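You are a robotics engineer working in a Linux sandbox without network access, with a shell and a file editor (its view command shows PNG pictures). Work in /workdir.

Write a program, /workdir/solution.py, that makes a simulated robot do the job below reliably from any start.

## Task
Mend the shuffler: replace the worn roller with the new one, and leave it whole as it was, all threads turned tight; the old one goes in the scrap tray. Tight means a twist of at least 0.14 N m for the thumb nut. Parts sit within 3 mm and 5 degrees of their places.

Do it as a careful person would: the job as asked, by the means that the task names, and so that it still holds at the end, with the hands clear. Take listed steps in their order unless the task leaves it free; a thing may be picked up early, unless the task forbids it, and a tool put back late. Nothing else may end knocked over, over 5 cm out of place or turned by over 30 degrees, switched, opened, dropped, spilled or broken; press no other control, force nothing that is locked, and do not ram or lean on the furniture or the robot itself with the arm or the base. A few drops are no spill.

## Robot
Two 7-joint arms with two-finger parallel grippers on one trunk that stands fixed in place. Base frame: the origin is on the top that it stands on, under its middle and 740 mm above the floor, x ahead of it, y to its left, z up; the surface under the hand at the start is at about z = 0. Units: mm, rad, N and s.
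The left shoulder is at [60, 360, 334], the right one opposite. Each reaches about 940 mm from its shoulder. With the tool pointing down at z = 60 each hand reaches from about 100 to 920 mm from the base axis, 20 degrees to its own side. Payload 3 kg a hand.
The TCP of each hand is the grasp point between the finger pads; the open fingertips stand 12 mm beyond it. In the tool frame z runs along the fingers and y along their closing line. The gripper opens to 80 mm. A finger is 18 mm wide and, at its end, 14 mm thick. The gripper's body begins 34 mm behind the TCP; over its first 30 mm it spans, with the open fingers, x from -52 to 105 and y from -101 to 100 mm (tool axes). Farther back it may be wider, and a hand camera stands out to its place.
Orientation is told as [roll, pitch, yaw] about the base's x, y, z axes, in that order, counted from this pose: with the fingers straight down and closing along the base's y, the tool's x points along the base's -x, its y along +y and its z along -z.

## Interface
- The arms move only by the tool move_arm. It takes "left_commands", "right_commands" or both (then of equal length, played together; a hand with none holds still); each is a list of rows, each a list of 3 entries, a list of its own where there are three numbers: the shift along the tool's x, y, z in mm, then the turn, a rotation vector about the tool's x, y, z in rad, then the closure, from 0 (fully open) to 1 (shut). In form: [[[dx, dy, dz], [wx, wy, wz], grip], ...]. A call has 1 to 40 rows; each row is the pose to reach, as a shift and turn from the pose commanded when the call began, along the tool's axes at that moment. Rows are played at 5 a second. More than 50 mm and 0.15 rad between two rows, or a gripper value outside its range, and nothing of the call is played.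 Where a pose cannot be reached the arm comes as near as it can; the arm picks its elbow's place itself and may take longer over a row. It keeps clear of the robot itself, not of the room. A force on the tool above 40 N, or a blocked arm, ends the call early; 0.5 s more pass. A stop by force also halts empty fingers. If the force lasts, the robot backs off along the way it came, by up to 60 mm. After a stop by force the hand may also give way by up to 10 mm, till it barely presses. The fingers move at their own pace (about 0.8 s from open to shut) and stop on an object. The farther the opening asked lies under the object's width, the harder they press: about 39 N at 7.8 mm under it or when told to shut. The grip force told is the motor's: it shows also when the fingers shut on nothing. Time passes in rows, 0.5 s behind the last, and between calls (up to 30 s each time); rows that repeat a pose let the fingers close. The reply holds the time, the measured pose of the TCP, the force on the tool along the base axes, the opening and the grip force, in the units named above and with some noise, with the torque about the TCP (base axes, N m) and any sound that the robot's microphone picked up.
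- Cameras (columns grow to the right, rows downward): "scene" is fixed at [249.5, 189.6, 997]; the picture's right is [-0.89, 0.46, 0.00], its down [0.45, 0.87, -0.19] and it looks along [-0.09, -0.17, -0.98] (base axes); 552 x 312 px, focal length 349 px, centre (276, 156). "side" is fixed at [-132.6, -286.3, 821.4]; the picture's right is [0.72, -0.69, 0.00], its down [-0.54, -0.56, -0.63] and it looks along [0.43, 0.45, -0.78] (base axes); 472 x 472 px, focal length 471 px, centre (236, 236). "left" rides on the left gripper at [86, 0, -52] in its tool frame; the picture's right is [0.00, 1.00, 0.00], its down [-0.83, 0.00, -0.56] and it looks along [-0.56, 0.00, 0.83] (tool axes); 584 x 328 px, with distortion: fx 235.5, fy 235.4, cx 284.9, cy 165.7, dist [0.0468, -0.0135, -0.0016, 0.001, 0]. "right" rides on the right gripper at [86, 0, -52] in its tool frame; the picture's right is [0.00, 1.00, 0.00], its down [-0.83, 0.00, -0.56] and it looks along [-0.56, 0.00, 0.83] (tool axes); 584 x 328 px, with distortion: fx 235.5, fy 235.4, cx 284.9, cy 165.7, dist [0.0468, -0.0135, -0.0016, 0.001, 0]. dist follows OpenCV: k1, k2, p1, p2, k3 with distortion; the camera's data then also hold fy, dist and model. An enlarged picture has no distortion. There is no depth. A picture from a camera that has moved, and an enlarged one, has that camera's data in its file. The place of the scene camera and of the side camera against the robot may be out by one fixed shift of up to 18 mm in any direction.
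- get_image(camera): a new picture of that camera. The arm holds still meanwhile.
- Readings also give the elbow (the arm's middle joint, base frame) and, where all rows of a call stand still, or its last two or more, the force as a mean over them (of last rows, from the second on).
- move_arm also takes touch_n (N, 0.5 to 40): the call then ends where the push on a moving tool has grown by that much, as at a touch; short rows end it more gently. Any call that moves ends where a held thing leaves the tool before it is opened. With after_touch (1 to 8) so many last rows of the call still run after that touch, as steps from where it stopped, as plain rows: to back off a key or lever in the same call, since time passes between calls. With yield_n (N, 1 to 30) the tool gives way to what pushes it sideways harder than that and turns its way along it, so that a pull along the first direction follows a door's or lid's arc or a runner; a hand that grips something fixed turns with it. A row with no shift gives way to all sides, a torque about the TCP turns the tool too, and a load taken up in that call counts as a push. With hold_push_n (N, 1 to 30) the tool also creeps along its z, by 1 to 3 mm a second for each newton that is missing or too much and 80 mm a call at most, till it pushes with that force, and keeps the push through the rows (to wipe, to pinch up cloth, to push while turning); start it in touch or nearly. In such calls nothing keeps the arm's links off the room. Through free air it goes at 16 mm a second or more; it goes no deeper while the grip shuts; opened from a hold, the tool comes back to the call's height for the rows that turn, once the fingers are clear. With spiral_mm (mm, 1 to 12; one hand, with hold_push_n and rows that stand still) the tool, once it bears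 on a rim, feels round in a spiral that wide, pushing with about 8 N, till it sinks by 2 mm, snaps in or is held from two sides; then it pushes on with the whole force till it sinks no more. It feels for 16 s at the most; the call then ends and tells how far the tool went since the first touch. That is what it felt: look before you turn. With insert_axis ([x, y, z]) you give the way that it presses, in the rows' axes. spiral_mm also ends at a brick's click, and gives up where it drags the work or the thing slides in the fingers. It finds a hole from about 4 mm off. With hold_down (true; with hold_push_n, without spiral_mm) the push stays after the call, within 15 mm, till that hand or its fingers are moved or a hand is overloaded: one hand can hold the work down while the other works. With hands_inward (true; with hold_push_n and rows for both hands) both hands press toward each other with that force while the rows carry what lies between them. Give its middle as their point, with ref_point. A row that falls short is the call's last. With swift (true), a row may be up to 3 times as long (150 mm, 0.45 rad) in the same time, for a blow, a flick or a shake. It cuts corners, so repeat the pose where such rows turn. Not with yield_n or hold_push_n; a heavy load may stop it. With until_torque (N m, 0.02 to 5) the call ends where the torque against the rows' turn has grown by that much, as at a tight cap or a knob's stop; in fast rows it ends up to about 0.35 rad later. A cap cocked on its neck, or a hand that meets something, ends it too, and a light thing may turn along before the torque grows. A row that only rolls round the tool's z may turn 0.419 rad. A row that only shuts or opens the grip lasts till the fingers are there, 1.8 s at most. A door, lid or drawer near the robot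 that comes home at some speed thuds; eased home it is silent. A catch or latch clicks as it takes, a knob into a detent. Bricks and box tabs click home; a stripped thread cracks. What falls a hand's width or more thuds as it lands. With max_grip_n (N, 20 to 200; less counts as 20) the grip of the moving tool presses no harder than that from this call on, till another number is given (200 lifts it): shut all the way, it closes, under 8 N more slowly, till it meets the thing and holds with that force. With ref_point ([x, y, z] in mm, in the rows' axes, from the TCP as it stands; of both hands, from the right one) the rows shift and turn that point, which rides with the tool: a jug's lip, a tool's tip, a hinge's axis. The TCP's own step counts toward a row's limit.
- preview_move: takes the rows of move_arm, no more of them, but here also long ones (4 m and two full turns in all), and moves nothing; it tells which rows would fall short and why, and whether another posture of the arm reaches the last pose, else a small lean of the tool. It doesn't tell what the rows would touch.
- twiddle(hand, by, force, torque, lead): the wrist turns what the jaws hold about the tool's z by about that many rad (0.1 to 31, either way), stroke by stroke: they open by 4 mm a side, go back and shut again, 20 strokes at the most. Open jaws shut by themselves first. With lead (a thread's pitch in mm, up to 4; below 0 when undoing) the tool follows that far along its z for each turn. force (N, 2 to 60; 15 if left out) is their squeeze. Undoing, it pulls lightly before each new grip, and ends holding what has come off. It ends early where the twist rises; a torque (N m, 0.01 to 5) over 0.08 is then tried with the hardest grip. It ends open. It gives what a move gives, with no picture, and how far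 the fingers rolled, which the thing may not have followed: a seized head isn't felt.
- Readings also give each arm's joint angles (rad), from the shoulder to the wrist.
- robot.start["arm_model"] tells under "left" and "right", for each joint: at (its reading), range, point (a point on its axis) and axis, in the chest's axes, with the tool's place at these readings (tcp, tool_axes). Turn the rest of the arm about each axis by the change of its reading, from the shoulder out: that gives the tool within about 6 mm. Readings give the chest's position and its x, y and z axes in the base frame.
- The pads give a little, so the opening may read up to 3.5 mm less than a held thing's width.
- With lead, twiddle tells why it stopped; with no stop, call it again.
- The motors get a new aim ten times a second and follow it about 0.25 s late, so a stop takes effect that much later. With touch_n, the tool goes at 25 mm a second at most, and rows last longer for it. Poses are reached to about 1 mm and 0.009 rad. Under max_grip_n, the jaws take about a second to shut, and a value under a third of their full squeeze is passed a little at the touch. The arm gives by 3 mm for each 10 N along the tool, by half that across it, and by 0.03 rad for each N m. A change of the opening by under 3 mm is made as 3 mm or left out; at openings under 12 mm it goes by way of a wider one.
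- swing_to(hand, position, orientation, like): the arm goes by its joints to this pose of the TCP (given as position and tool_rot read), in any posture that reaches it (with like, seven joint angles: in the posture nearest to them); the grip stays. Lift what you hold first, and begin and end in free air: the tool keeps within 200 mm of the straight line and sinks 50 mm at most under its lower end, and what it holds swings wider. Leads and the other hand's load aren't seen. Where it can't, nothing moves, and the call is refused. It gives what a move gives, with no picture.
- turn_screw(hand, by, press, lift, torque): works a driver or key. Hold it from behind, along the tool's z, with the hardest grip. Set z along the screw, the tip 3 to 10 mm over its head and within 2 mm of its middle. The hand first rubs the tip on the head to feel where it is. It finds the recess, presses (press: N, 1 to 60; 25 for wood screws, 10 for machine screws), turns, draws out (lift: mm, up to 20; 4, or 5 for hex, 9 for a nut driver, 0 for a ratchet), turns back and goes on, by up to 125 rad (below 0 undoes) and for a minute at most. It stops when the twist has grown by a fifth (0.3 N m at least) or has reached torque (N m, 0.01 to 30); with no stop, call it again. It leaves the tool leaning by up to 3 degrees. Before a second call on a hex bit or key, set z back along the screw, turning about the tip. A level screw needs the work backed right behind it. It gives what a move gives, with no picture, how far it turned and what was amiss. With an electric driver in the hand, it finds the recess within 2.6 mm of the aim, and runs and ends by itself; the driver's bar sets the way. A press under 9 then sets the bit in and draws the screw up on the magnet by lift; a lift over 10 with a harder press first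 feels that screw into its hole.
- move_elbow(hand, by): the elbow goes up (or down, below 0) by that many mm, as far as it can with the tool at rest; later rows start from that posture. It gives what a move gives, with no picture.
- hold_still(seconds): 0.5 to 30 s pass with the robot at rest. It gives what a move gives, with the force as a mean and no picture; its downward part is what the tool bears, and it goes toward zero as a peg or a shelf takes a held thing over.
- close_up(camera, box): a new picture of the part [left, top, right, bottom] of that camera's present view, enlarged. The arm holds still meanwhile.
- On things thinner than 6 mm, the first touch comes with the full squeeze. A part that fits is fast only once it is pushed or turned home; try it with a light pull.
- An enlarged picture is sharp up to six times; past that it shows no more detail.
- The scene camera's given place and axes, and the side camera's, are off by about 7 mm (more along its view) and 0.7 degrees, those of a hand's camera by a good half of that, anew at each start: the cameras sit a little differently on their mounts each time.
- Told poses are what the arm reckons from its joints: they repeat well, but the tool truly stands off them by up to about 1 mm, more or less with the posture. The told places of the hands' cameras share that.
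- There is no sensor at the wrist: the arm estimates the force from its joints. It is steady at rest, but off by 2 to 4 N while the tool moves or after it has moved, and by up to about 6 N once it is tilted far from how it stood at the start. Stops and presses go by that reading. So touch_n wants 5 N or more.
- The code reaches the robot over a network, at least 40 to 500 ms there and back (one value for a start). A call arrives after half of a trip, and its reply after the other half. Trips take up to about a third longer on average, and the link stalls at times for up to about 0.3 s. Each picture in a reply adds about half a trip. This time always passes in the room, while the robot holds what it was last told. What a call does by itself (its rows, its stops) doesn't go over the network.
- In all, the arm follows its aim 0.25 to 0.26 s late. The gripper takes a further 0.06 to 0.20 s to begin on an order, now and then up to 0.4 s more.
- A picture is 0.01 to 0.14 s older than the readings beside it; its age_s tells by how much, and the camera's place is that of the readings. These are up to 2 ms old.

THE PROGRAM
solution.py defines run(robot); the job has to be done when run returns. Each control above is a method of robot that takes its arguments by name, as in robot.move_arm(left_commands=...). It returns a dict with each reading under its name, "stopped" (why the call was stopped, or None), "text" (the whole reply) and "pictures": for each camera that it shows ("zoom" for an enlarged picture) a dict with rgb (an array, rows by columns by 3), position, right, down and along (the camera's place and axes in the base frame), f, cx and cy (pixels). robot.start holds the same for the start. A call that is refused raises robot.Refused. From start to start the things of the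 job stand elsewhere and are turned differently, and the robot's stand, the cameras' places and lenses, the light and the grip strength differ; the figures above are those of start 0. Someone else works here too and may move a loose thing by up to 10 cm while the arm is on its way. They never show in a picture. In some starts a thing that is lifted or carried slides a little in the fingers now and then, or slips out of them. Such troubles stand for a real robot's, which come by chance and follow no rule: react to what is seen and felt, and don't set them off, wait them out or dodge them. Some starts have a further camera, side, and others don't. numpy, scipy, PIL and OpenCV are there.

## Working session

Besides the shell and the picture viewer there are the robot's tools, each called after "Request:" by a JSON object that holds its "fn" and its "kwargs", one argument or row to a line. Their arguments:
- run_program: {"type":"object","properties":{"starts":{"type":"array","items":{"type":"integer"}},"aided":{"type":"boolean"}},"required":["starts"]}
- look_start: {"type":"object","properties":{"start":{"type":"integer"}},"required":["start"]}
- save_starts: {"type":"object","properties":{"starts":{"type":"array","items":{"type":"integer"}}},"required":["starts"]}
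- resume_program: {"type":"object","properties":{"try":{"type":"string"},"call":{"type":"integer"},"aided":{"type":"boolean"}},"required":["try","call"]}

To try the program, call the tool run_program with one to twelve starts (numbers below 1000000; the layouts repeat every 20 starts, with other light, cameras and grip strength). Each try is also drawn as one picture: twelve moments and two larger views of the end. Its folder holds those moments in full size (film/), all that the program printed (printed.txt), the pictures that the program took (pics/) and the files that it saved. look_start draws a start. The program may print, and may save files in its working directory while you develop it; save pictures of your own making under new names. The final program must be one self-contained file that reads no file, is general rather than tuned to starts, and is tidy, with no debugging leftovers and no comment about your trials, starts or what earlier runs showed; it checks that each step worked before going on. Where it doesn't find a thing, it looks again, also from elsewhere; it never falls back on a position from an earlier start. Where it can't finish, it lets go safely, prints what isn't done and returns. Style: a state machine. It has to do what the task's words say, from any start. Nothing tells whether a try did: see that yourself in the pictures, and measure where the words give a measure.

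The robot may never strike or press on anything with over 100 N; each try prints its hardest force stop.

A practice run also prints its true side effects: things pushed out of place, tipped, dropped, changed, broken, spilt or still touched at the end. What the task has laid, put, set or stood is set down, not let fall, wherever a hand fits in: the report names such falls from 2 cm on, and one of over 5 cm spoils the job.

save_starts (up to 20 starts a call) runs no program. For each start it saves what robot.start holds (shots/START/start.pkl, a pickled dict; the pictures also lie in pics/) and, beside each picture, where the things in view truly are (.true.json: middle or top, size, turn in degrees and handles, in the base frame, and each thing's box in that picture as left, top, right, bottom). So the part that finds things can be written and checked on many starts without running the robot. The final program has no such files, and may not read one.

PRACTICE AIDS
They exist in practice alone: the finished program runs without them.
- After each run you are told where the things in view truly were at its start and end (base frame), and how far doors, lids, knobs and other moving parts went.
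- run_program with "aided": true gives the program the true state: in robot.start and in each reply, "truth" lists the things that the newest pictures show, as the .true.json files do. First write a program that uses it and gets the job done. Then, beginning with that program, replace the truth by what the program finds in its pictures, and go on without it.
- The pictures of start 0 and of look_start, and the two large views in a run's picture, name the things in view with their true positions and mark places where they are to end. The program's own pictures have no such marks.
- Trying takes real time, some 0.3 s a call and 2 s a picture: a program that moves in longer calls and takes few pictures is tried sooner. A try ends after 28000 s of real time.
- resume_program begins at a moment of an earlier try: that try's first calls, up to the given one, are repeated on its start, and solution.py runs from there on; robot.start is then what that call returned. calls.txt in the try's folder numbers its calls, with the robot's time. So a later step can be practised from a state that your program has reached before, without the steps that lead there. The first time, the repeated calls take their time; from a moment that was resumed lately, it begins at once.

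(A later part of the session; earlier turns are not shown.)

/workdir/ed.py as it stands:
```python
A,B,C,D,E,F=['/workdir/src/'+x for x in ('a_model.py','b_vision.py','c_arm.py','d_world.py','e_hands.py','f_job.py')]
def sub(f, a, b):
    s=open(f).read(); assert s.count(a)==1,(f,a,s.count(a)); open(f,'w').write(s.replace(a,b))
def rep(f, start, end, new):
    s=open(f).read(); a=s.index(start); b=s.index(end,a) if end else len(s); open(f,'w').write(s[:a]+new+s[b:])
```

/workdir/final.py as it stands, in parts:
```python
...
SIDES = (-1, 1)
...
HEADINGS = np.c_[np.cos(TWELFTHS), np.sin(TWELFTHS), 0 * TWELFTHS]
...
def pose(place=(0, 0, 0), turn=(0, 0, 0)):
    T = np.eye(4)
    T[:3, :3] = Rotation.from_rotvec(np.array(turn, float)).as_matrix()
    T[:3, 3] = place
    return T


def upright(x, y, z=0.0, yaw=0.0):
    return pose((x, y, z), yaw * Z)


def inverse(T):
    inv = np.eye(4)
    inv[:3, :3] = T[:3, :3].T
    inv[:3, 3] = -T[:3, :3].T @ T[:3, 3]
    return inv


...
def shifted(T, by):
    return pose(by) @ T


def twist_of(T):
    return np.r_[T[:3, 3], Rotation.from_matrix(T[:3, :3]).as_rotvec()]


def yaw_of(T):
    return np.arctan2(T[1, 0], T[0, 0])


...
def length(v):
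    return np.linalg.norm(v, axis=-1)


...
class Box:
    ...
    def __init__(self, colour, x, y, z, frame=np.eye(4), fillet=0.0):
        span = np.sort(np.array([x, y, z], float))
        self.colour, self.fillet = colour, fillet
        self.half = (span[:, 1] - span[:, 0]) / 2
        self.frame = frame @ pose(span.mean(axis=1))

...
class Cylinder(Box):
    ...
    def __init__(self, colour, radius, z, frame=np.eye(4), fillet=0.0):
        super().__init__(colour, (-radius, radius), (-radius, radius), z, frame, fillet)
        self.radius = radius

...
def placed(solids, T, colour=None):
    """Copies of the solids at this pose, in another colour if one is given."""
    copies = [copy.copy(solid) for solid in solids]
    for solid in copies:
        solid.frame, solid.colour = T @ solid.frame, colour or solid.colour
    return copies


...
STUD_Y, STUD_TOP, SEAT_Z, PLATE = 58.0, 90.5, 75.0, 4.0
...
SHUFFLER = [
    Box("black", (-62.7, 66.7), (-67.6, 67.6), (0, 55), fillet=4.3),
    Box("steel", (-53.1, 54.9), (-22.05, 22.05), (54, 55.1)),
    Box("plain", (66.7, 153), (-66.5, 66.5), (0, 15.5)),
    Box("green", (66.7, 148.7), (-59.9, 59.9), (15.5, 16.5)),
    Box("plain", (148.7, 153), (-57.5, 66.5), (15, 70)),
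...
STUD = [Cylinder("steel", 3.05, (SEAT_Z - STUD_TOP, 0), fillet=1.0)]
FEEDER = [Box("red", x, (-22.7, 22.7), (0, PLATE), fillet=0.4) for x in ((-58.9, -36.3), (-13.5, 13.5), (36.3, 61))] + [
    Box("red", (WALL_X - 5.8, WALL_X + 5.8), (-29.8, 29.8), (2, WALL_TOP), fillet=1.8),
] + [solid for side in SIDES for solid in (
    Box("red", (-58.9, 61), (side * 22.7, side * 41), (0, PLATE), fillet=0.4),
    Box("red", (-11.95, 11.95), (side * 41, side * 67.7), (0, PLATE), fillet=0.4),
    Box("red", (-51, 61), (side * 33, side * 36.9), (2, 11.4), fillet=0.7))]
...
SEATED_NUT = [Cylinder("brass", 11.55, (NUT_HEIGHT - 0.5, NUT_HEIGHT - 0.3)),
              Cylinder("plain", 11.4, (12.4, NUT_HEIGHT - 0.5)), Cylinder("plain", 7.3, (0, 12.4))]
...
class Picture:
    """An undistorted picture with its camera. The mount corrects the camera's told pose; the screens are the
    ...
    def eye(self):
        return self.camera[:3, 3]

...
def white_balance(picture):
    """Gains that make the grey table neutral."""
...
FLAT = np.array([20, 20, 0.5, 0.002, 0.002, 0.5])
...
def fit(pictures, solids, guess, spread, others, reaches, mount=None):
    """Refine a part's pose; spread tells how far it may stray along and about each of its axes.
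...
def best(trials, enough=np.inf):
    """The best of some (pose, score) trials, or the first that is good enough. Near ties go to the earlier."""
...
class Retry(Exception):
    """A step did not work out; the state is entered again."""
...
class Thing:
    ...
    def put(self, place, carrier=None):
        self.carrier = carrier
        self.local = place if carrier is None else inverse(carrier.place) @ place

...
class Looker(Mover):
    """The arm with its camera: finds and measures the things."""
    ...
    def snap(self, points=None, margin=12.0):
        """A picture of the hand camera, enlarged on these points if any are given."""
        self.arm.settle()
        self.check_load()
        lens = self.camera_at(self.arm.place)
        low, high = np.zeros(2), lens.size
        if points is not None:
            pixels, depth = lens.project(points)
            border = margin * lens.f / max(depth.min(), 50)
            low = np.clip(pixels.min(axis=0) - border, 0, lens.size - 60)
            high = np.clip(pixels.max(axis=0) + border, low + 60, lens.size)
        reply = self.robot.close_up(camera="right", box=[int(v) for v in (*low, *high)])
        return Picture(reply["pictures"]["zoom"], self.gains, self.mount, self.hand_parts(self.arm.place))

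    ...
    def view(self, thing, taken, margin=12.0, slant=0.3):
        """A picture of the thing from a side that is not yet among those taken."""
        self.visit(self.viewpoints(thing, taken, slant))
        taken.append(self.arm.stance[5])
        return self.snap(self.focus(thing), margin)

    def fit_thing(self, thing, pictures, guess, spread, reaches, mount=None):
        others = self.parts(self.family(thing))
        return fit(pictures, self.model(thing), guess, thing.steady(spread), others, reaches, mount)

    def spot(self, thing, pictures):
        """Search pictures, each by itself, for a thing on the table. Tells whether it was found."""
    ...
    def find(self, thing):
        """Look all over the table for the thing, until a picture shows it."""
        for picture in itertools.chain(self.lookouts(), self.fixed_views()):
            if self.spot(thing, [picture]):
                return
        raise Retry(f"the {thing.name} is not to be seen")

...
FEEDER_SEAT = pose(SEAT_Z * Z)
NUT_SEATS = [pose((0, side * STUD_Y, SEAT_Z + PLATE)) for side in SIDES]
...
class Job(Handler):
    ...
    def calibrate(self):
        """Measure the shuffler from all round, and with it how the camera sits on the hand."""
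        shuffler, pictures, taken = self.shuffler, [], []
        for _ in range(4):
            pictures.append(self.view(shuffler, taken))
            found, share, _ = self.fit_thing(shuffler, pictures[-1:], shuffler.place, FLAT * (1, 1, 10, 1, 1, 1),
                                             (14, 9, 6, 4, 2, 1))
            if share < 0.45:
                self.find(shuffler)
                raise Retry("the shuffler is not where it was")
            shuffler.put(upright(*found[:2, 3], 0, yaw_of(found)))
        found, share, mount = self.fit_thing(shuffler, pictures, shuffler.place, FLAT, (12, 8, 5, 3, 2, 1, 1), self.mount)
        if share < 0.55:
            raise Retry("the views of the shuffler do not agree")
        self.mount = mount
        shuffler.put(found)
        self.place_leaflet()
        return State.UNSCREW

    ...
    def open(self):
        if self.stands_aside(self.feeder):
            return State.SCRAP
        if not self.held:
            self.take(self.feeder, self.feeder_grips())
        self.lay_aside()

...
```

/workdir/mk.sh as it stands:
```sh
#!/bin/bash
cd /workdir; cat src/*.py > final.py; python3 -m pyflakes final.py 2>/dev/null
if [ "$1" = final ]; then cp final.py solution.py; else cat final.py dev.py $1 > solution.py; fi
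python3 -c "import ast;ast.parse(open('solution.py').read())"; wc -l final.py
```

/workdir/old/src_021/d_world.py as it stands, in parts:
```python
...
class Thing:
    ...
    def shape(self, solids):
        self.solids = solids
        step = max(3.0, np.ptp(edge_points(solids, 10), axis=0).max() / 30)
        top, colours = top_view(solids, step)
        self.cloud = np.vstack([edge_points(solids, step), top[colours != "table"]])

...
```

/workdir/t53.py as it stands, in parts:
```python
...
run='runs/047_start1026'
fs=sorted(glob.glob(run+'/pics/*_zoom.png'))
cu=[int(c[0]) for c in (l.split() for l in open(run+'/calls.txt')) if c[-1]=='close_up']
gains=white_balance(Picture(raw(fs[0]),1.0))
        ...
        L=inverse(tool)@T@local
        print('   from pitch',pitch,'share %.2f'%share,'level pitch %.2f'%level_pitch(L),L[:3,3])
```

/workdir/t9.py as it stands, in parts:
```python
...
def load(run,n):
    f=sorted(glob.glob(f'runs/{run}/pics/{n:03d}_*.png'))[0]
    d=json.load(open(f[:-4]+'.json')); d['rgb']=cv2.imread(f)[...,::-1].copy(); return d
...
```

Request:
{"fn": "run_program", "kwargs": {
  "starts": [1040,1041,1042,1043,1044,1045,1046,1047,1048,1049]
}}

```text
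start 1040: the program ran to its end; ended at 1528 s after 539 calls; force stops 0; side effects: none; picture: runs/054_start1040/film.png
truly, at the start (base frame, mm): card shuffler middle [313.0, 132.0, 46.0], turned -84.0 degrees; card feeder middle [308.0, 178.0, 90.0], turned -84.0 degrees; feed roller middle [305.0, 203.0, 69.0], turned -84.0 degrees; new roller middle [296.0, 302.0, 19.0], turned -112.0 degrees; thumb nut middle [250.0, 172.0, 91.0], turned -84.0 degrees; thumb nut middle [365.0, 185.0, 91.0], turned -84.0 degrees; worn roller middle [310.0, 153.0, 69.0], turned -84.0 degrees; scrap tray top [205.0, -150.0, 4.0], turned -90.0 degrees; leaflet middle [560.0, 22.0, 133.0], turned -90.0 degrees; roller rest middle [296.0, 302.0, 11.0], turned -112.0 degrees
truly, at the end (base frame, mm): card shuffler middle [311.0, 132.0, 46.0], turned -84.0 degrees; card feeder middle [307.0, 178.0, 90.0], turned -85.0 degrees; feed roller middle [304.0, 203.0, 69.0], turned -84.0 degrees; new roller middle [309.0, 154.0, 69.0], turned -84.0 degrees; thumb nut middle [248.0, 172.0, 91.0], turned 140.0 degrees; thumb nut middle [364.0, 184.0, 91.0], turned -46.0 degrees; worn roller middle [210.0, -162.0, 15.0], turned 15.0 degrees; scrap tray top [205.0, -150.0, 4.0], turned -90.0 degrees; leaflet middle [560.0, 22.0, 133.0], turned -90.0 degrees; scrap tray middle [205.0, -150.0, 13.0], turned -90.0 degrees
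While measuring the shuffler: the shuffler is not where it was.
While measuring the shuffler: the shuffler is not where it was.
While checking the work: the worn roller does not lie as it did.
The shuffler is mended.

start 1041: the program ran to its end; ended at 1432 s after 441 calls; force stops 0; side effects: none; picture: runs/054_start1041/film.png
truly, at the start (base frame, mm): card shuffler middle [174.0, 101.0, 46.0], turned -91.0 degrees; card feeder middle [175.0, 147.0, 90.0], turned -91.0 degrees; feed roller middle [175.0, 172.0, 69.0], turned -91.0 degrees; new roller middle [265.0, 297.0, 19.0], turned -82.0 degrees; thumb nut middle [117.0, 149.0, 91.0], turned -91.0 degrees; thumb nut middle [233.0, 147.0, 91.0], turned -91.0 degrees; worn roller middle [174.0, 122.0, 69.0], turned -91.0 degrees; scrap tray top [205.0, -200.0, 4.0], turned -90.0 degrees; leaflet middle [493.0, 184.0, 133.0], turned -76.0 degrees; roller rest middle [265.0, 298.0, 11.0], turned -82.0 degrees
truly, at the end (base frame, mm): card shuffler middle [173.0, 98.0, 46.0], turned -91.0 degrees; card feeder middle [175.0, 143.0, 90.0], turned -92.0 degrees; feed roller middle [175.0, 169.0, 69.0], turned -91.0 degrees; new roller middle [173.0, 120.0, 69.0], turned -91.0 degrees; thumb nut middle [116.0, 146.0, 91.0], turned -180.0 degrees; thumb nut middle [232.0, 143.0, 91.0], turned -1.0 degrees; worn roller middle [201.0, -188.0, 15.0], turned 139.0 degrees; scrap tray top [205.0, -200.0, 4.0], turned -90.0 degrees; leaflet middle [493.0, 184.0, 133.0], turned -76.0 degrees; scrap tray middle [205.0, -200.0, 13.0], turned -90.0 degrees
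The shuffler is mended.

start 1042: the program ran to its end; ended at 1266 s after 427 calls; force stops 0; side effects: none; picture: runs/054_start1042/film.png
truly, at the start (base frame, mm): card shuffler middle [389.0, 54.0, 46.0], turned -114.0 degrees; card feeder middle [408.0, 96.0, 90.0], turned -114.0 degrees; feed roller middle [418.0, 119.0, 69.0], turned -114.0 degrees; new roller middle [391.0, 243.0, 19.0], turned -103.0 degrees; thumb nut middle [355.0, 121.0, 91.0], turned -114.0 degrees; thumb nut middle [461.0, 73.0, 91.0], turned -114.0 degrees; worn roller middle [398.0, 73.0, 69.0], turned -114.0 degrees; scrap tray top [305.0, -200.0, 4.0], turned -90.0 degrees; leaflet middle [660.0, -31.0, 133.0], turned -90.0 degrees; roller rest middle [391.0, 244.0, 11.0], turned -103.0 degrees; scrap tray middle [305.0, -200.0, 13.0], turned -90.0 degrees
truly, at the end (base frame, mm): card shuffler middle [387.0, 52.0, 46.0], turned -113.0 degrees; card feeder middle [406.0, 94.0, 90.0], turned -114.0 degrees; feed roller middle [415.0, 118.0, 69.0], turned -113.0 degrees; new roller middle [395.0, 73.0, 69.0], turned -113.0 degrees; thumb nut middle [352.0, 119.0, 91.0], turned 159.0 degrees; thumb nut middle [458.0, 72.0, 91.0], turned -111.0 degrees; worn roller middle [304.0, -201.0, 15.0], turned -79.0 degrees; scrap tray top [305.0, -200.0, 4.0], turned -90.0 degrees; scrap tray middle [305.0, -200.0, 13.0], turned -90.0 degrees; leaflet middle [660.0, -31.0, 133.0], turned -90.0 degrees
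The shuffler is mended.

start 1043: the program ran to its end; ended at 1207 s after 536 calls; force stops 0; side effects: none; picture: runs/054_start1043/film.png
truly, at the start (base frame, mm): card shuffler middle [228.0, 97.0, 46.0], turned -141.0 degrees; card feeder middle [264.0, 126.0, 90.0], turned -141.0 degrees; feed roller middle [283.0, 142.0, 69.0], turned -141.0 degrees; new roller middle [216.0, 288.0, 19.0], turned -70.0 degrees; thumb nut middle [228.0, 172.0, 91.0], turned -141.0 degrees; thumb nut middle [301.0, 82.0, 91.0], turned -141.0 degrees; worn roller middle [244.0, 111.0, 69.0], turned -141.0 degrees; scrap tray top [255.0, -200.0, 4.0], turned -90.0 degrees; leaflet middle [598.0, 137.0, 133.0], turned -92.0 degrees; scrap tray middle [255.0, -200.0, 13.0], turned -90.0 degrees; roller rest middle [216.0, 289.0, 11.0], turned -70.0 degrees
truly, at the end (base frame, mm): card shuffler middle [227.0, 94.0, 46.0], turned -142.0 degrees; card feeder middle [262.0, 122.0, 90.0], turned -142.0 degrees; feed roller middle [283.0, 138.0, 69.0], turned -142.0 degrees; new roller middle [245.0, 107.0, 69.0], turned -142.0 degrees; thumb nut middle [228.0, 168.0, 91.0], turned -125.0 degrees; thumb nut middle [300.0, 77.0, 91.0], turned 161.0 degrees; worn roller middle [253.0, -184.0, 15.0], turned -50.0 degrees; scrap tray top [255.0, -200.0, 4.0], turned -90.0 degrees; scrap tray middle [255.0, -200.0, 13.0], turned -90.0 degrees
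The shuffler is mended.

start 1044: the program ran to its end; ended at 1394 s after 536 calls; force stops 0; side effects: none; picture: runs/054_start1044/film.png
truly, at the start (base frame, mm): card shuffler middle [296.0, 141.0, 46.0], turned -113.0 degrees; card feeder middle [313.0, 183.0, 90.0], turned -113.0 degrees; feed roller middle [323.0, 207.0, 69.0], turned -113.0 degrees; new roller middle [196.0, 326.0, 19.0], turned -65.0 degrees; thumb nut middle [260.0, 207.0, 91.0], turned -113.0 degrees; thumb nut middle [367.0, 162.0, 91.0], turned -113.0 degrees; worn roller middle [304.0, 161.0, 69.0], turned -113.0 degrees; scrap tray top [305.0, -100.0, 4.0], turned -90.0 degrees; leaflet middle [598.0, 173.0, 133.0], turned -99.0 degrees; scrap tray middle [305.0, -100.0, 13.0], turned -90.0 degrees
truly, at the end (base frame, mm): card shuffler middle [294.0, 140.0, 46.0], turned -112.0 degrees; card feeder middle [312.0, 182.0, 90.0], turned -112.0 degrees; feed roller middle [321.0, 206.0, 69.0], turned -112.0 degrees; new roller middle [302.0, 160.0, 69.0], turned -111.0 degrees; thumb nut middle [258.0, 205.0, 91.0], turned 154.0 degrees; thumb nut middle [365.0, 162.0, 91.0], turned -18.0 degrees; worn roller middle [305.0, -99.0, 15.0], turned -110.0 degrees; scrap tray top [305.0, -100.0, 4.0], turned -90.0 degrees; scrap tray middle [305.0, -100.0, 13.0], turned -90.0 degrees
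The shuffler is mended.

start 1045: the program ran to its end; ended at 1202 s after 421 calls; force stops 0; side effects: none; picture: runs/054_start1045/film.png
truly, at the start (base frame, mm): card shuffler middle [268.0, 117.0, 46.0], turned -116.0 degrees; card feeder middle [288.0, 159.0, 90.0], turned -116.0 degrees; feed roller middle [300.0, 182.0, 69.0], turned -116.0 degrees; new roller middle [361.0, 333.0, 19.0], turned -57.0 degrees; thumb nut middle [237.0, 185.0, 91.0], turned -116.0 degrees; thumb nut middle [341.0, 134.0, 91.0], turned -116.0 degrees; worn roller middle [278.0, 137.0, 69.0], turned -116.0 degrees; scrap tray top [305.0, -150.0, 4.0], turned -90.0 degrees; leaflet middle [544.0, -20.0, 133.0], turned -84.0 degrees; roller rest middle [361.0, 334.0, 11.0], turned -57.0 degrees
truly, at the end (base frame, mm): card shuffler middle [267.0, 115.0, 46.0], turned -116.0 degrees; card feeder middle [288.0, 156.0, 90.0], turned -116.0 degrees; feed roller middle [299.0, 179.0, 69.0], turned -116.0 degrees; new roller middle [276.0, 135.0, 69.0], turned -117.0 degrees; thumb nut middle [236.0, 183.0, 91.0], turned 57.0 degrees; thumb nut middle [340.0, 132.0, 91.0], turned -56.0 degrees; worn roller middle [305.0, -149.0, 15.0], turned -116.0 degrees; scrap tray top [305.0, -150.0, 4.0], turned -90.0 degrees; leaflet middle [544.0, -20.0, 133.0], turned -84.0 degrees; scrap tray middle [305.0, -150.0, 13.0], turned -90.0 degrees
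The shuffler is mended.

start 1046: the program ran to its end; ended at 1372 s after 510 calls; force stops 0; side effects: none; picture: runs/054_start1046/film.png
truly, at the start (base frame, mm): card shuffler middle [236.0, 104.0, 46.0], turned -94.0 degrees; card feeder middle [239.0, 150.0, 90.0], turned -94.0 degrees; feed roller middle [241.0, 175.0, 69.0], turned -94.0 degrees; new roller middle [253.0, 306.0, 19.0], turned -73.0 degrees; thumb nut middle [181.0, 155.0, 91.0], turned -94.0 degrees; thumb nut middle [297.0, 146.0, 91.0], turned -94.0 degrees; worn roller middle [237.0, 125.0, 69.0], turned -94.0 degrees; scrap tray top [205.0, -200.0, 4.0], turned -90.0 degrees; leaflet middle [479.0, 87.0, 133.0], turned -94.0 degrees; roller rest middle [253.0, 306.0, 11.0], turned -73.0 degrees
truly, at the end (base frame, mm): card shuffler middle [234.0, 101.0, 46.0], turned -94.0 degrees; card feeder middle [238.0, 147.0, 90.0], turned -94.0 degrees; feed roller middle [239.0, 173.0, 69.0], turned -94.0 degrees; new roller middle [235.0, 124.0, 69.0], turned -94.0 degrees; thumb nut middle [179.0, 152.0, 91.0], turned -94.0 degrees; thumb nut middle [295.0, 145.0, 91.0], turned 118.0 degrees; worn roller middle [201.0, -187.0, 15.0], turned -39.0 degrees; scrap tray top [205.0, -200.0, 4.0], turned -90.0 degrees; leaflet middle [479.0, 87.0, 133.0], turned -94.0 degrees; scrap tray middle [205.0, -200.0, 13.0], turned -90.0 degrees
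The shuffler is mended.

start 1047: the program ran to its end; ended at 1389 s after 485 calls; force stops 0; side effects: none; picture: runs/054_start1047/film.png
truly, at the start (base frame, mm): card shuffler middle [293.0, 104.0, 46.0], turned -68.0 degrees; card feeder middle [275.0, 147.0, 90.0], turned -68.0 degrees; feed roller middle [266.0, 171.0, 69.0], turned -68.0 degrees; new roller middle [107.0, 204.0, 19.0], turned -78.0 degrees; thumb nut middle [221.0, 126.0, 91.0], turned -68.0 degrees; thumb nut middle [329.0, 169.0, 91.0], turned -68.0 degrees; worn roller middle [285.0, 124.0, 69.0], turned -68.0 degrees; scrap tray top [255.0, -150.0, 4.0], turned -90.0 degrees; leaflet middle [516.0, 84.0, 133.0], turned -89.0 degrees; scrap tray middle [255.0, -150.0, 13.0], turned -90.0 degrees
truly, at the end (base frame, mm): card shuffler middle [290.0, 100.0, 46.0], turned -66.0 degrees; card feeder middle [271.0, 142.0, 90.0], turned -66.0 degrees; feed roller middle [260.0, 165.0, 69.0], turned -66.0 degrees; new roller middle [280.0, 120.0, 69.0], turned 114.0 degrees; thumb nut middle [217.0, 119.0, 91.0], turned 70.0 degrees; thumb nut middle [323.0, 167.0, 91.0], turned -48.0 degrees; worn roller middle [254.0, -132.0, 15.0], turned 93.0 degrees; scrap tray top [255.0, -150.0, 4.0], turned -90.0 degrees; leaflet middle [516.0, 84.0, 133.0], turned -89.0 degrees; scrap tray middle [255.0, -150.0, 13.0], turned -90.0 degrees
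While fitting the new roller: the new roller has to be taken another way.
The shuffler is mended.

start 1048: the program ran to its end; ended at 1273 s after 427 calls; force stops 0; side effects: none; picture: runs/054_start1048/film.png
truly, at the start (base frame, mm): card shuffler middle [172.0, 52.0, 46.0], turned -80.0 degrees; card feeder middle [164.0, 97.0, 90.0], turned -80.0 degrees; feed roller middle [160.0, 122.0, 69.0], turned -80.0 degrees; new roller middle [354.0, 311.0, 19.0], turned -125.0 degrees; thumb nut middle [107.0, 88.0, 91.0], turned -80.0 degrees; thumb nut middle [221.0, 108.0, 91.0], turned -80.0 degrees; worn roller middle [169.0, 73.0, 69.0], turned -80.0 degrees; scrap tray top [392.0, 46.0, 4.0], turned -45.0 degrees; leaflet middle [616.0, 146.0, 133.0], turned -95.0 degrees; scrap tray middle [392.0, 46.0, 13.0], turned -45.0 degrees; roller rest middle [354.0, 312.0, 11.0], turned -125.0 degrees
truly, at the end (base frame, mm): card shuffler middle [170.0, 45.0, 46.0], turned -77.0 degrees; card feeder middle [160.0, 90.0, 90.0], turned -77.0 degrees; feed roller middle [154.0, 115.0, 69.0], turned -77.0 degrees; new roller middle [165.0, 67.0, 69.0], turned -77.0 degrees; thumb nut middle [103.0, 78.0, 91.0], turned 17.0 degrees; thumb nut middle [216.0, 104.0, 91.0], turned -178.0 degrees; worn roller middle [391.0, 46.0, 15.0], turned -84.0 degrees; scrap tray top [392.0, 46.0, 4.0], turned -45.0 degrees; scrap tray middle [392.0, 46.0, 13.0], turned -45.0 degrees
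The shuffler is mended.

start 1049: the program ran to its end; ended at 1290 s after 460 calls; force stops 0; side effects: none; picture: runs/054_start1049/film.png
truly, at the start (base frame, mm): card shuffler middle [388.0, 4.0, 46.0], turned -121.0 degrees; card feeder middle [412.0, 44.0, 90.0], turned -121.0 degrees; feed roller middle [425.0, 65.0, 69.0], turned -121.0 degrees; new roller middle [312.0, 256.0, 19.0], turned -83.0 degrees; thumb nut middle [363.0, 75.0, 91.0], turned -121.0 degrees; thumb nut middle [462.0, 14.0, 91.0], turned -121.0 degrees; worn roller middle [399.0, 23.0, 69.0], turned -121.0 degrees; scrap tray top [305.0, -250.0, 4.0], turned -90.0 degrees; leaflet middle [638.0, 34.0, 133.0], turned -96.0 degrees; roller rest middle [312.0, 257.0, 11.0], turned -83.0 degrees; scrap tray middle [305.0, -250.0, 13.0], turned -90.0 degrees
truly, at the end (base frame, mm): card shuffler middle [385.0, 3.0, 46.0], turned -120.0 degrees; card feeder middle [408.0, 42.0, 90.0], turned -120.0 degrees; feed roller middle [420.0, 65.0, 69.0], turned -120.0 degrees; new roller middle [395.0, 22.0, 69.0], turned -120.0 degrees; thumb nut middle [358.0, 72.0, 91.0], turned 152.0 degrees; thumb nut middle [458.0, 15.0, 91.0], turned -90.0 degrees; worn roller middle [302.0, -234.0, 15.0], turned -62.0 degrees; scrap tray top [305.0, -250.0, 4.0], turned -90.0 degrees; scrap tray middle [305.0, -250.0, 13.0], turned -90.0 degrees; leaflet middle [638.0, 34.0, 133.0], turned -96.0 degrees
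While putting the card feeder back: the card feeder is not where it was.
The shuffler is mended.
```

```bash
cd /workdir && cmp solution.py runs/054_start1049/solution.py && cmp solution.py runs/053_start1030/solution.py && echo "solution.py is the tested file"; grep -n -i -E "truth|debug|imwrite|pickle|\bopen\(|TODO|start [0-9]|runs/" solution.py; grep -n "^import\|^from" solution.py | tr '\n' ';'; echo; python3 - <<'EOF'
import numpy as np
# true poses as reported: shuffler, feeder, new roller (x, y, yaw), both nuts (x, y) at the end; worn roller and tray at the end
E={1030:(240,41,-68,224,84,-69,232,62,-68,169,63,277,106,253,-185,255,-200,-90),1031:(274,35,-24,233,54,-24,254,44,-24,208,1,254,107,304,-183,305,-200,-90),
1032:(216,147,-17,172,161,-17,194,153,-17,154,105,187,216,305,-150,305,-150,-90),1033:(320,85,-139,356,115,-139,337,99,-139,317,159,394,72,253,-184,255,-200,-90),
1034:(348,131,-109,364,174,-110,355,153,-109,309,195,419,156,305,-149,305,-150,-90),1035:(325,71,-71,310,114,-71,318,92,-71,255,96,364,134,305,-151,305,-150,-90),
1036:(401,169,-117,422,209,-117,411,188,-117,371,237,474,184,305,-99,305,-100,-90),1037:(284,78,-80,277,123,-80,280,100,-80,219,114,333,134,201,-187,205,-200,-90),
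1038:(307,165,-118,329,206,-118,317,185,-118,278,234,381,180,306,-49,305,-50,-90),1039:(352,29,-119,376,69,-119,363,49,-119,325,99,426,42,252,-184,255,-200,-90),
1040:(311,132,-84,307,178,-85,309,154,-84,248,172,364,184,210,-162,205,-150,-90),1041:(173,98,-91,175,143,-92,173,120,-91,116,146,232,143,201,-188,205,-200,-90),
1042:(387,52,-113,406,94,-114,395,73,-113,352,119,458,72,304,-201,305,-200,-90),1043:(227,94,-142,262,122,-142,245,107,-142,228,168,300,77,253,-184,255,-200,-90),
1044:(294,140,-112,312,182,-112,302,160,-111,258,205,365,162,305,-99,305,-100,-90),1045:(267,115,-116,288,156,-116,276,135,-117,236,183,340,132,305,-149,305,-150,-90),
1046:(234,101,-94,238,147,-94,235,124,-94,179,152,295,145,201,-187,205,-200,-90),1047:(290,100,-66,271,142,-66,280,120,114,217,119,323,167,254,-132,255,-150,-90),
1048:(170,45,-77,160,90,-77,165,67,-77,103,78,216,104,391,46,392,46,-45),1049:(385,3,-120,408,42,-120,395,22,-120,358,72,458,15,302,-234,305,-250,-90)}
def loc(o,p):
    a=np.radians(o[2]); d=np.subtract(p,o[:2]); return np.array([d@[np.cos(a),np.sin(a)], d@[-np.sin(a),np.cos(a)]])
S=(313,132,-84); ref=[loc(S,p) for p in ((308,178),(310,153),(250,172),(365,185))]   # places in the unopened shuffler
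worst=np.zeros(4); ang=0; tray=np.zeros(2)
for s,e in E.items():
    off=[np.linalg.norm(loc(e[:3],p)-r) for p,r in zip((e[3:5],e[6:8],e[9:11],e[11:13]),ref)]
    worst=np.maximum(worst,off); ang=max(ang,abs(e[5]-e[2]),abs((e[8]-e[2]+90)%180-90)); tray=np.maximum(tray,abs(loc(e[15:18],e[13:15])))
print('worst offsets, mm (feeder, roller, nut, nut):',worst.round(1),'| worst turn:',ang,'deg | worn roller from tray middle:',tray.round(),'of (61, 46)')
EOF
```

```text
solution.py is the tested file
695:        todo = between([self.stance] + list(stances), step, 0.14, 15.0)
696:        todo += todo[-1:] * rest
697:        while todo:
698:            batch = list(itertools.takewhile(lambda stance: abs(stance[5] - todo[0][5]) < 2.7, todo[:40]))
702:            todo = todo[len(batch):]
1646:    def open(self):
6:import collections;7:import contextlib;8:import copy;9:import enum;10:import functools;11:import itertools;13:import cv2;14:import numpy as np;15:from scipy.ndimage import maximum_filter1d;16:from scipy.spatial import KDTree;17:from scipy.spatial.transform import Rotation;
worst offsets, mm (feeder, roller, nut, nut): [1.9 1.9 2.  1.8] | worst turn: 1 deg | worn roller from tray middle: [18.  5.] of (61, 46)
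```

View /workdir/runs/054_start1040/film.png

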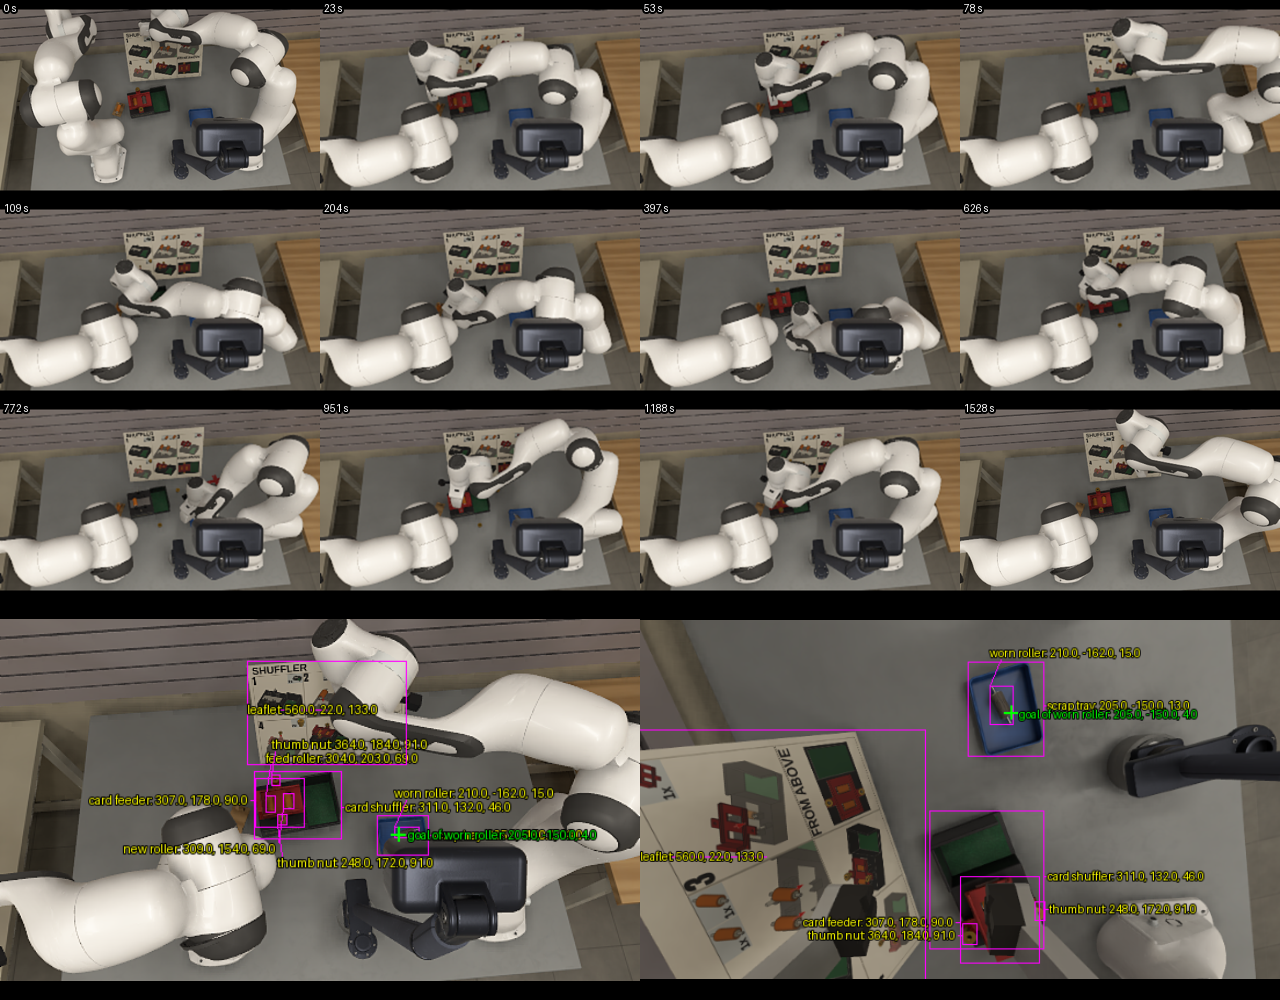

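```bash
cd /workdir && cat > t54.py <<'EOF'
import cv2, numpy as np, glob, json
from final import *
np.set_printoptions(precision=2, suppress=True, linewidth=200)
def raw(f):
    d=json.load(open(f[:-3]+'json')); d['rgb']=cv2.imread(f)[...,::-1]; return d
run='runs/054_start1040'
fs=sorted(glob.glob(run+'/pics/*_zoom.png'))
cu=[c for c in (l.split() for l in open(run+'/calls.txt')) if c[-1]=='close_up']
gains=white_balance(Picture(raw(fs[0]),1.0)); print('gains',gains)
studs=[s for side in SIDES for s in placed(STUD,pose((0,side*STUD_Y,STUD_TOP)))]
whole=SHUFFLER+studs+placed(FEEDER,FEEDER_SEAT)+[x for seat in NUT_SEATS for x in placed(SEATED_NUT,seat)]
T=upright(313,132,0,np.radians(-84))@pose((-46,0,0))
ims=[]
for f,c in list(zip(fs,cu))[:18]:
    p=Picture(raw(f),gains)
    F,share,_=fit([p],whole,T,FLAT*(1,1,10,1,1,1),(),(14,9,6,4,2,1))
    print(c[0],c[1],'share %.2f'%share,(twist_of(inverse(T)@F)*[1,1,1,57,57,57]).round(1))
    im=cv2.imread(f); h,w=im.shape[:2]; sc=min(250/w,150/h); im=cv2.resize(im,None,fx=sc,fy=sc,interpolation=cv2.INTER_AREA)
    o=np.zeros((150,250,3),'u1'); o[:im.shape[0],:im.shape[1]]=im; cv2.putText(o,'%s %.2f'%(c[0],share),(2,14),0,.5,(0,255,255),1); ims.append(o)
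cv2.imwrite('v/a.png',np.vstack([np.hstack(ims[i:i+6]) for i in range(0,18,6)]))
EOF
python3 t54.py
```

```text
gains [1.   0.99 1.01]
6 12.7 share 0.51 [ 4.6  9.9  5.1  0.  -0.   0.7]
8 14.1 share 0.51 [ 4.5  9.9  5.   0.  -0.   0.7]
12 18.4 share 0.62 [ 3.6 10.6  4.8  0.  -0.   0.4]
16 24.1 share 0.75 [ 0.8 10.   2.6  0.   0.1  0.1]
20 30.0 share 0.93 [1.3 9.3 2.2 0.1 0.1 0.2]
24 36.5 share 0.89 [-9.2 -5.   2.6 -0.2  0.1  0.1]
29 45.9 share 0.53 [ 4.5 10.   5.5  0.  -0.   0.7]
34 54.2 share 0.94 [1.5 9.4 2.3 0.1 0.1 0.2]
38 60.3 share 0.89 [ 8.7 -1.1  3.8  0.  -0.3  0.5]
43 70.9 share 0.90 [-6.8 -7.9  2.4 -0.2  0.   0.1]
48 80.9 share 0.56 [ 4.2 10.3  6.  -0.  -0.   0.7]
52 87.7 share 0.90 [1.6 9.4 3.1 0.1 0.1 0.2]
56 93.8 share 0.91 [ 8.5 -0.7  4.6  0.1 -0.2  0.4]
62 105.1 share 0.88 [-9.2 -4.2  3.2 -0.2  0.1  0. ]
66 110.6 share 0.91 [-5.9  8.6  3.3  0.1  0.1  0.3]
71 116.5 share 0.91 [-5.9  8.9  3.6  0.1  0.1  0.4]
75 121.9 share 0.89 [-9.4 -4.4  3.4 -0.2  0.1  0.1]
80 130.2 share 0.89 [-2.4  9.6  4.   0.1  0.1  0.3]
```

View /workdir/v/a.png

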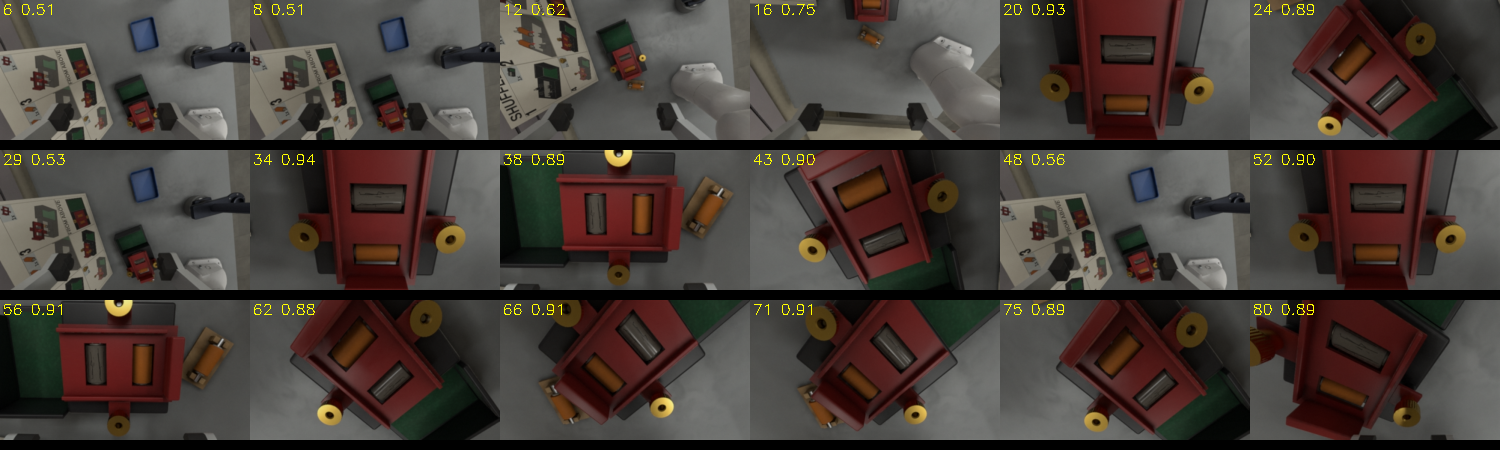

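```bash
cd /workdir && cp final.py final_053.py && python3 - <<'EOF'
from ed import *
sub(F, '''        """Measure the shuffler from all round, and with it how the camera sits on the hand."""
        shuffler, pictures, taken = self.shuffler, [], []
        for _ in range(4):
            pictures.append(self.view(shuffler, taken))
            found, share, _ = self.fit_thing(shuffler, pictures[-1:], shuffler.place, FLAT * (1, 1, 10, 1, 1, 1),
                                             (14, 9, 6, 4, 2, 1))
            if share < 0.45:
                self.find(shuffler)
                raise Retry("the shuffler is not where it was")
            shuffler.put(upright(*found[:2, 3], 0, yaw_of(found)))
''', '''        """Measure the shuffler from all round, and with it how the camera sits on the hand. Until that is known,
        each view shows the shuffler somewhat aside, so it is sought round the mean of the earlier ones."""
        shuffler, pictures, taken, sightings = self.shuffler, [], [], []
        for _ in range(4):
            pictures.append(self.view(shuffler, taken))
            guesses = (shifted(shuffler.place, aside) for aside in (0 * X, *18 * HEADINGS[::2]))
            found, share = best((self.fit_thing(shuffler, pictures[-1:], guess, FLAT * (1, 1, 10, 1, 1, 1),
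                                                (14, 9, 6, 4, 2, 1))[:2] for guess in guesses), enough=0.75)
            if share < 0.45:
                self.find(shuffler)
                raise Retry("the shuffler is not where it was")
            sightings.append(found[:2, 3])
            shuffler.put(upright(*np.mean(sightings, axis=0), 0, yaw_of(found)))
''')
EOF
cat src/*.py > final.py
cat > t55.py <<'EOF'
import cv2, numpy as np, glob, json, sys, importlib
np.set_printoptions(precision=1, suppress=True, linewidth=200)
M=importlib.import_module(sys.argv[1])
def raw(f):
    d=json.load(open(f[:-3]+'json')); d['rgb']=cv2.imread(f)[...,::-1]; return d
CASES=[('054_start1040',(313,132,-84),(11,12,13,14),[(0,0),(0,-4),(0,4),(4,0),(-4,0)]),
       ('054_start1041',(174,101,-91),(4,5,6,7),[(0,0),(12,0),(0,12),(-12,0),(0,-12),(11,11)]),
       ('053_start1031',(277,42,-26),(4,5,6,7),[(0,0),(12,0),(0,12),(-12,0),(0,-12),(11,11)]),
       ('054_start1043',(228,97,-141),(4,5,6,7),[(0,0),(12,0),(0,12),(-12,0),(0,-12),(11,11)])]
for run,p,idx,errs in CASES:
    fs=sorted(glob.glob(f'runs/{run}/pics/*_zoom.png')); gains=M.white_balance(M.Picture(raw(fs[0]),1.0))
    T=M.upright(p[0],p[1],0,np.radians(p[2]))@M.pose((-46,0,0)); out=[]
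    for e in errs:
        def pic(f):
            d=raw(f); d['position']=np.array(d['position'])+e[0]*np.array(d['right'])+e[1]*np.array(d['down']); return M.Picture(d,gains)
        j=M.Job.__new__(M.Job); M.Looker.__init__,old=(lambda s,r:None),M.Looker.__init__; M.Job.__init__(j,None); M.Looker.__init__=old
        j.arm=object(); j.mount=np.eye(4); j.place_leaflet=lambda:None; j.find=lambda t:None
        queue=[pic(fs[i]) for i in idx]; j.view=lambda t,taken:queue.pop(0)
        first=j.fit_thing; j.shuffler.put(T); over=pic(fs[2]); j.spot(j.shuffler,[over])
        try: j.calibrate(); out.append('ok %.1f m%.0f'%(M.length((j.shuffler.place-T)[:2,3]),M.length(j.mount[:2,3])))
        except M.Retry as r: out.append('RETRY')
    print(run,out,flush=True)
EOF
(python3 t55.py final_053 > /tmp/o1 2>&1 & python3 t55.py final > /tmp/o2 2>&1; wait); echo before; cat /tmp/o1; echo after; cat /tmp/o2
```

```text
before
054_start1040 ['ok 1.1 m7', 'RETRY', 'ok 1.1 m8', 'ok 1.1 m3', 'RETRY']
054_start1041 ['ok 0.5 m6', 'RETRY', 'RETRY', 'ok 0.5 m9', 'ok 0.5 m8', 'RETRY']
053_start1031 ['ok 1.7 m2', 'RETRY', 'RETRY', 'RETRY', 'RETRY', 'RETRY']
054_start1043 ['ok 1.4 m5', 'RETRY', 'ok 1.4 m7', 'RETRY', 'RETRY', 'RETRY']
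after
054_start1040 ['ok 1.1 m7', 'ok 1.1 m9', 'ok 1.1 m8', 'ok 1.1 m3', 'ok 1.1 m11']
054_start1041 ['ok 0.5 m6', 'ok 0.5 m16', 'RETRY', 'ok 0.5 m9', 'ok 0.5 m8', 'RETRY']
053_start1031 ['ok 1.6 m2', 'ok 1.6 m13', 'ok 1.6 m13', 'ok 1.7 m11', 'ok 1.6 m11', 'ok 1.6 m17']
054_start1043 ['ok 1.4 m5', 'ok 1.4 m14', 'ok 1.4 m7', 'ok 1.4 m12', 'ok 1.4 m17', 'ok 1.4 m14']
```

```bash
cd /workdir && ./mk.sh final && cmp final.py solution.py && mkdir -p old/src_055 && cp src/*.py old/src_055/ && diff runs/054_start1049/solution.py solution.py | head -30
```

```text
1887 final.py
1618,1619c1618,1620
<         """Measure the shuffler from all round, and with it how the camera sits on the hand."""
<         shuffler, pictures, taken = self.shuffler, [], []
---
>         """Measure the shuffler from all round, and with it how the camera sits on the hand. Until that is known,
>         each view shows the shuffler somewhat aside, so it is sought round the mean of the earlier ones."""
>         shuffler, pictures, taken, sightings = self.shuffler, [], [], []
1622,1623c1623,1625
<             found, share, _ = self.fit_thing(shuffler, pictures[-1:], shuffler.place, FLAT * (1, 1, 10, 1, 1, 1),
<                                              (14, 9, 6, 4, 2, 1))
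---
>             guesses = (shifted(shuffler.place, aside) for aside in (0 * X, *18 * HEADINGS[::2]))
>             found, share = best((self.fit_thing(shuffler, pictures[-1:], guess, FLAT * (1, 1, 10, 1, 1, 1),
>                                                 (14, 9, 6, 4, 2, 1))[:2] for guess in guesses), enough=0.75)
1627c1629,1630
<             shuffler.put(upright(*found[:2, 3], 0, yaw_of(found)))
---
>             sightings.append(found[:2, 3])
>             shuffler.put(upright(*np.mean(sightings, axis=0), 0, yaw_of(found)))
```

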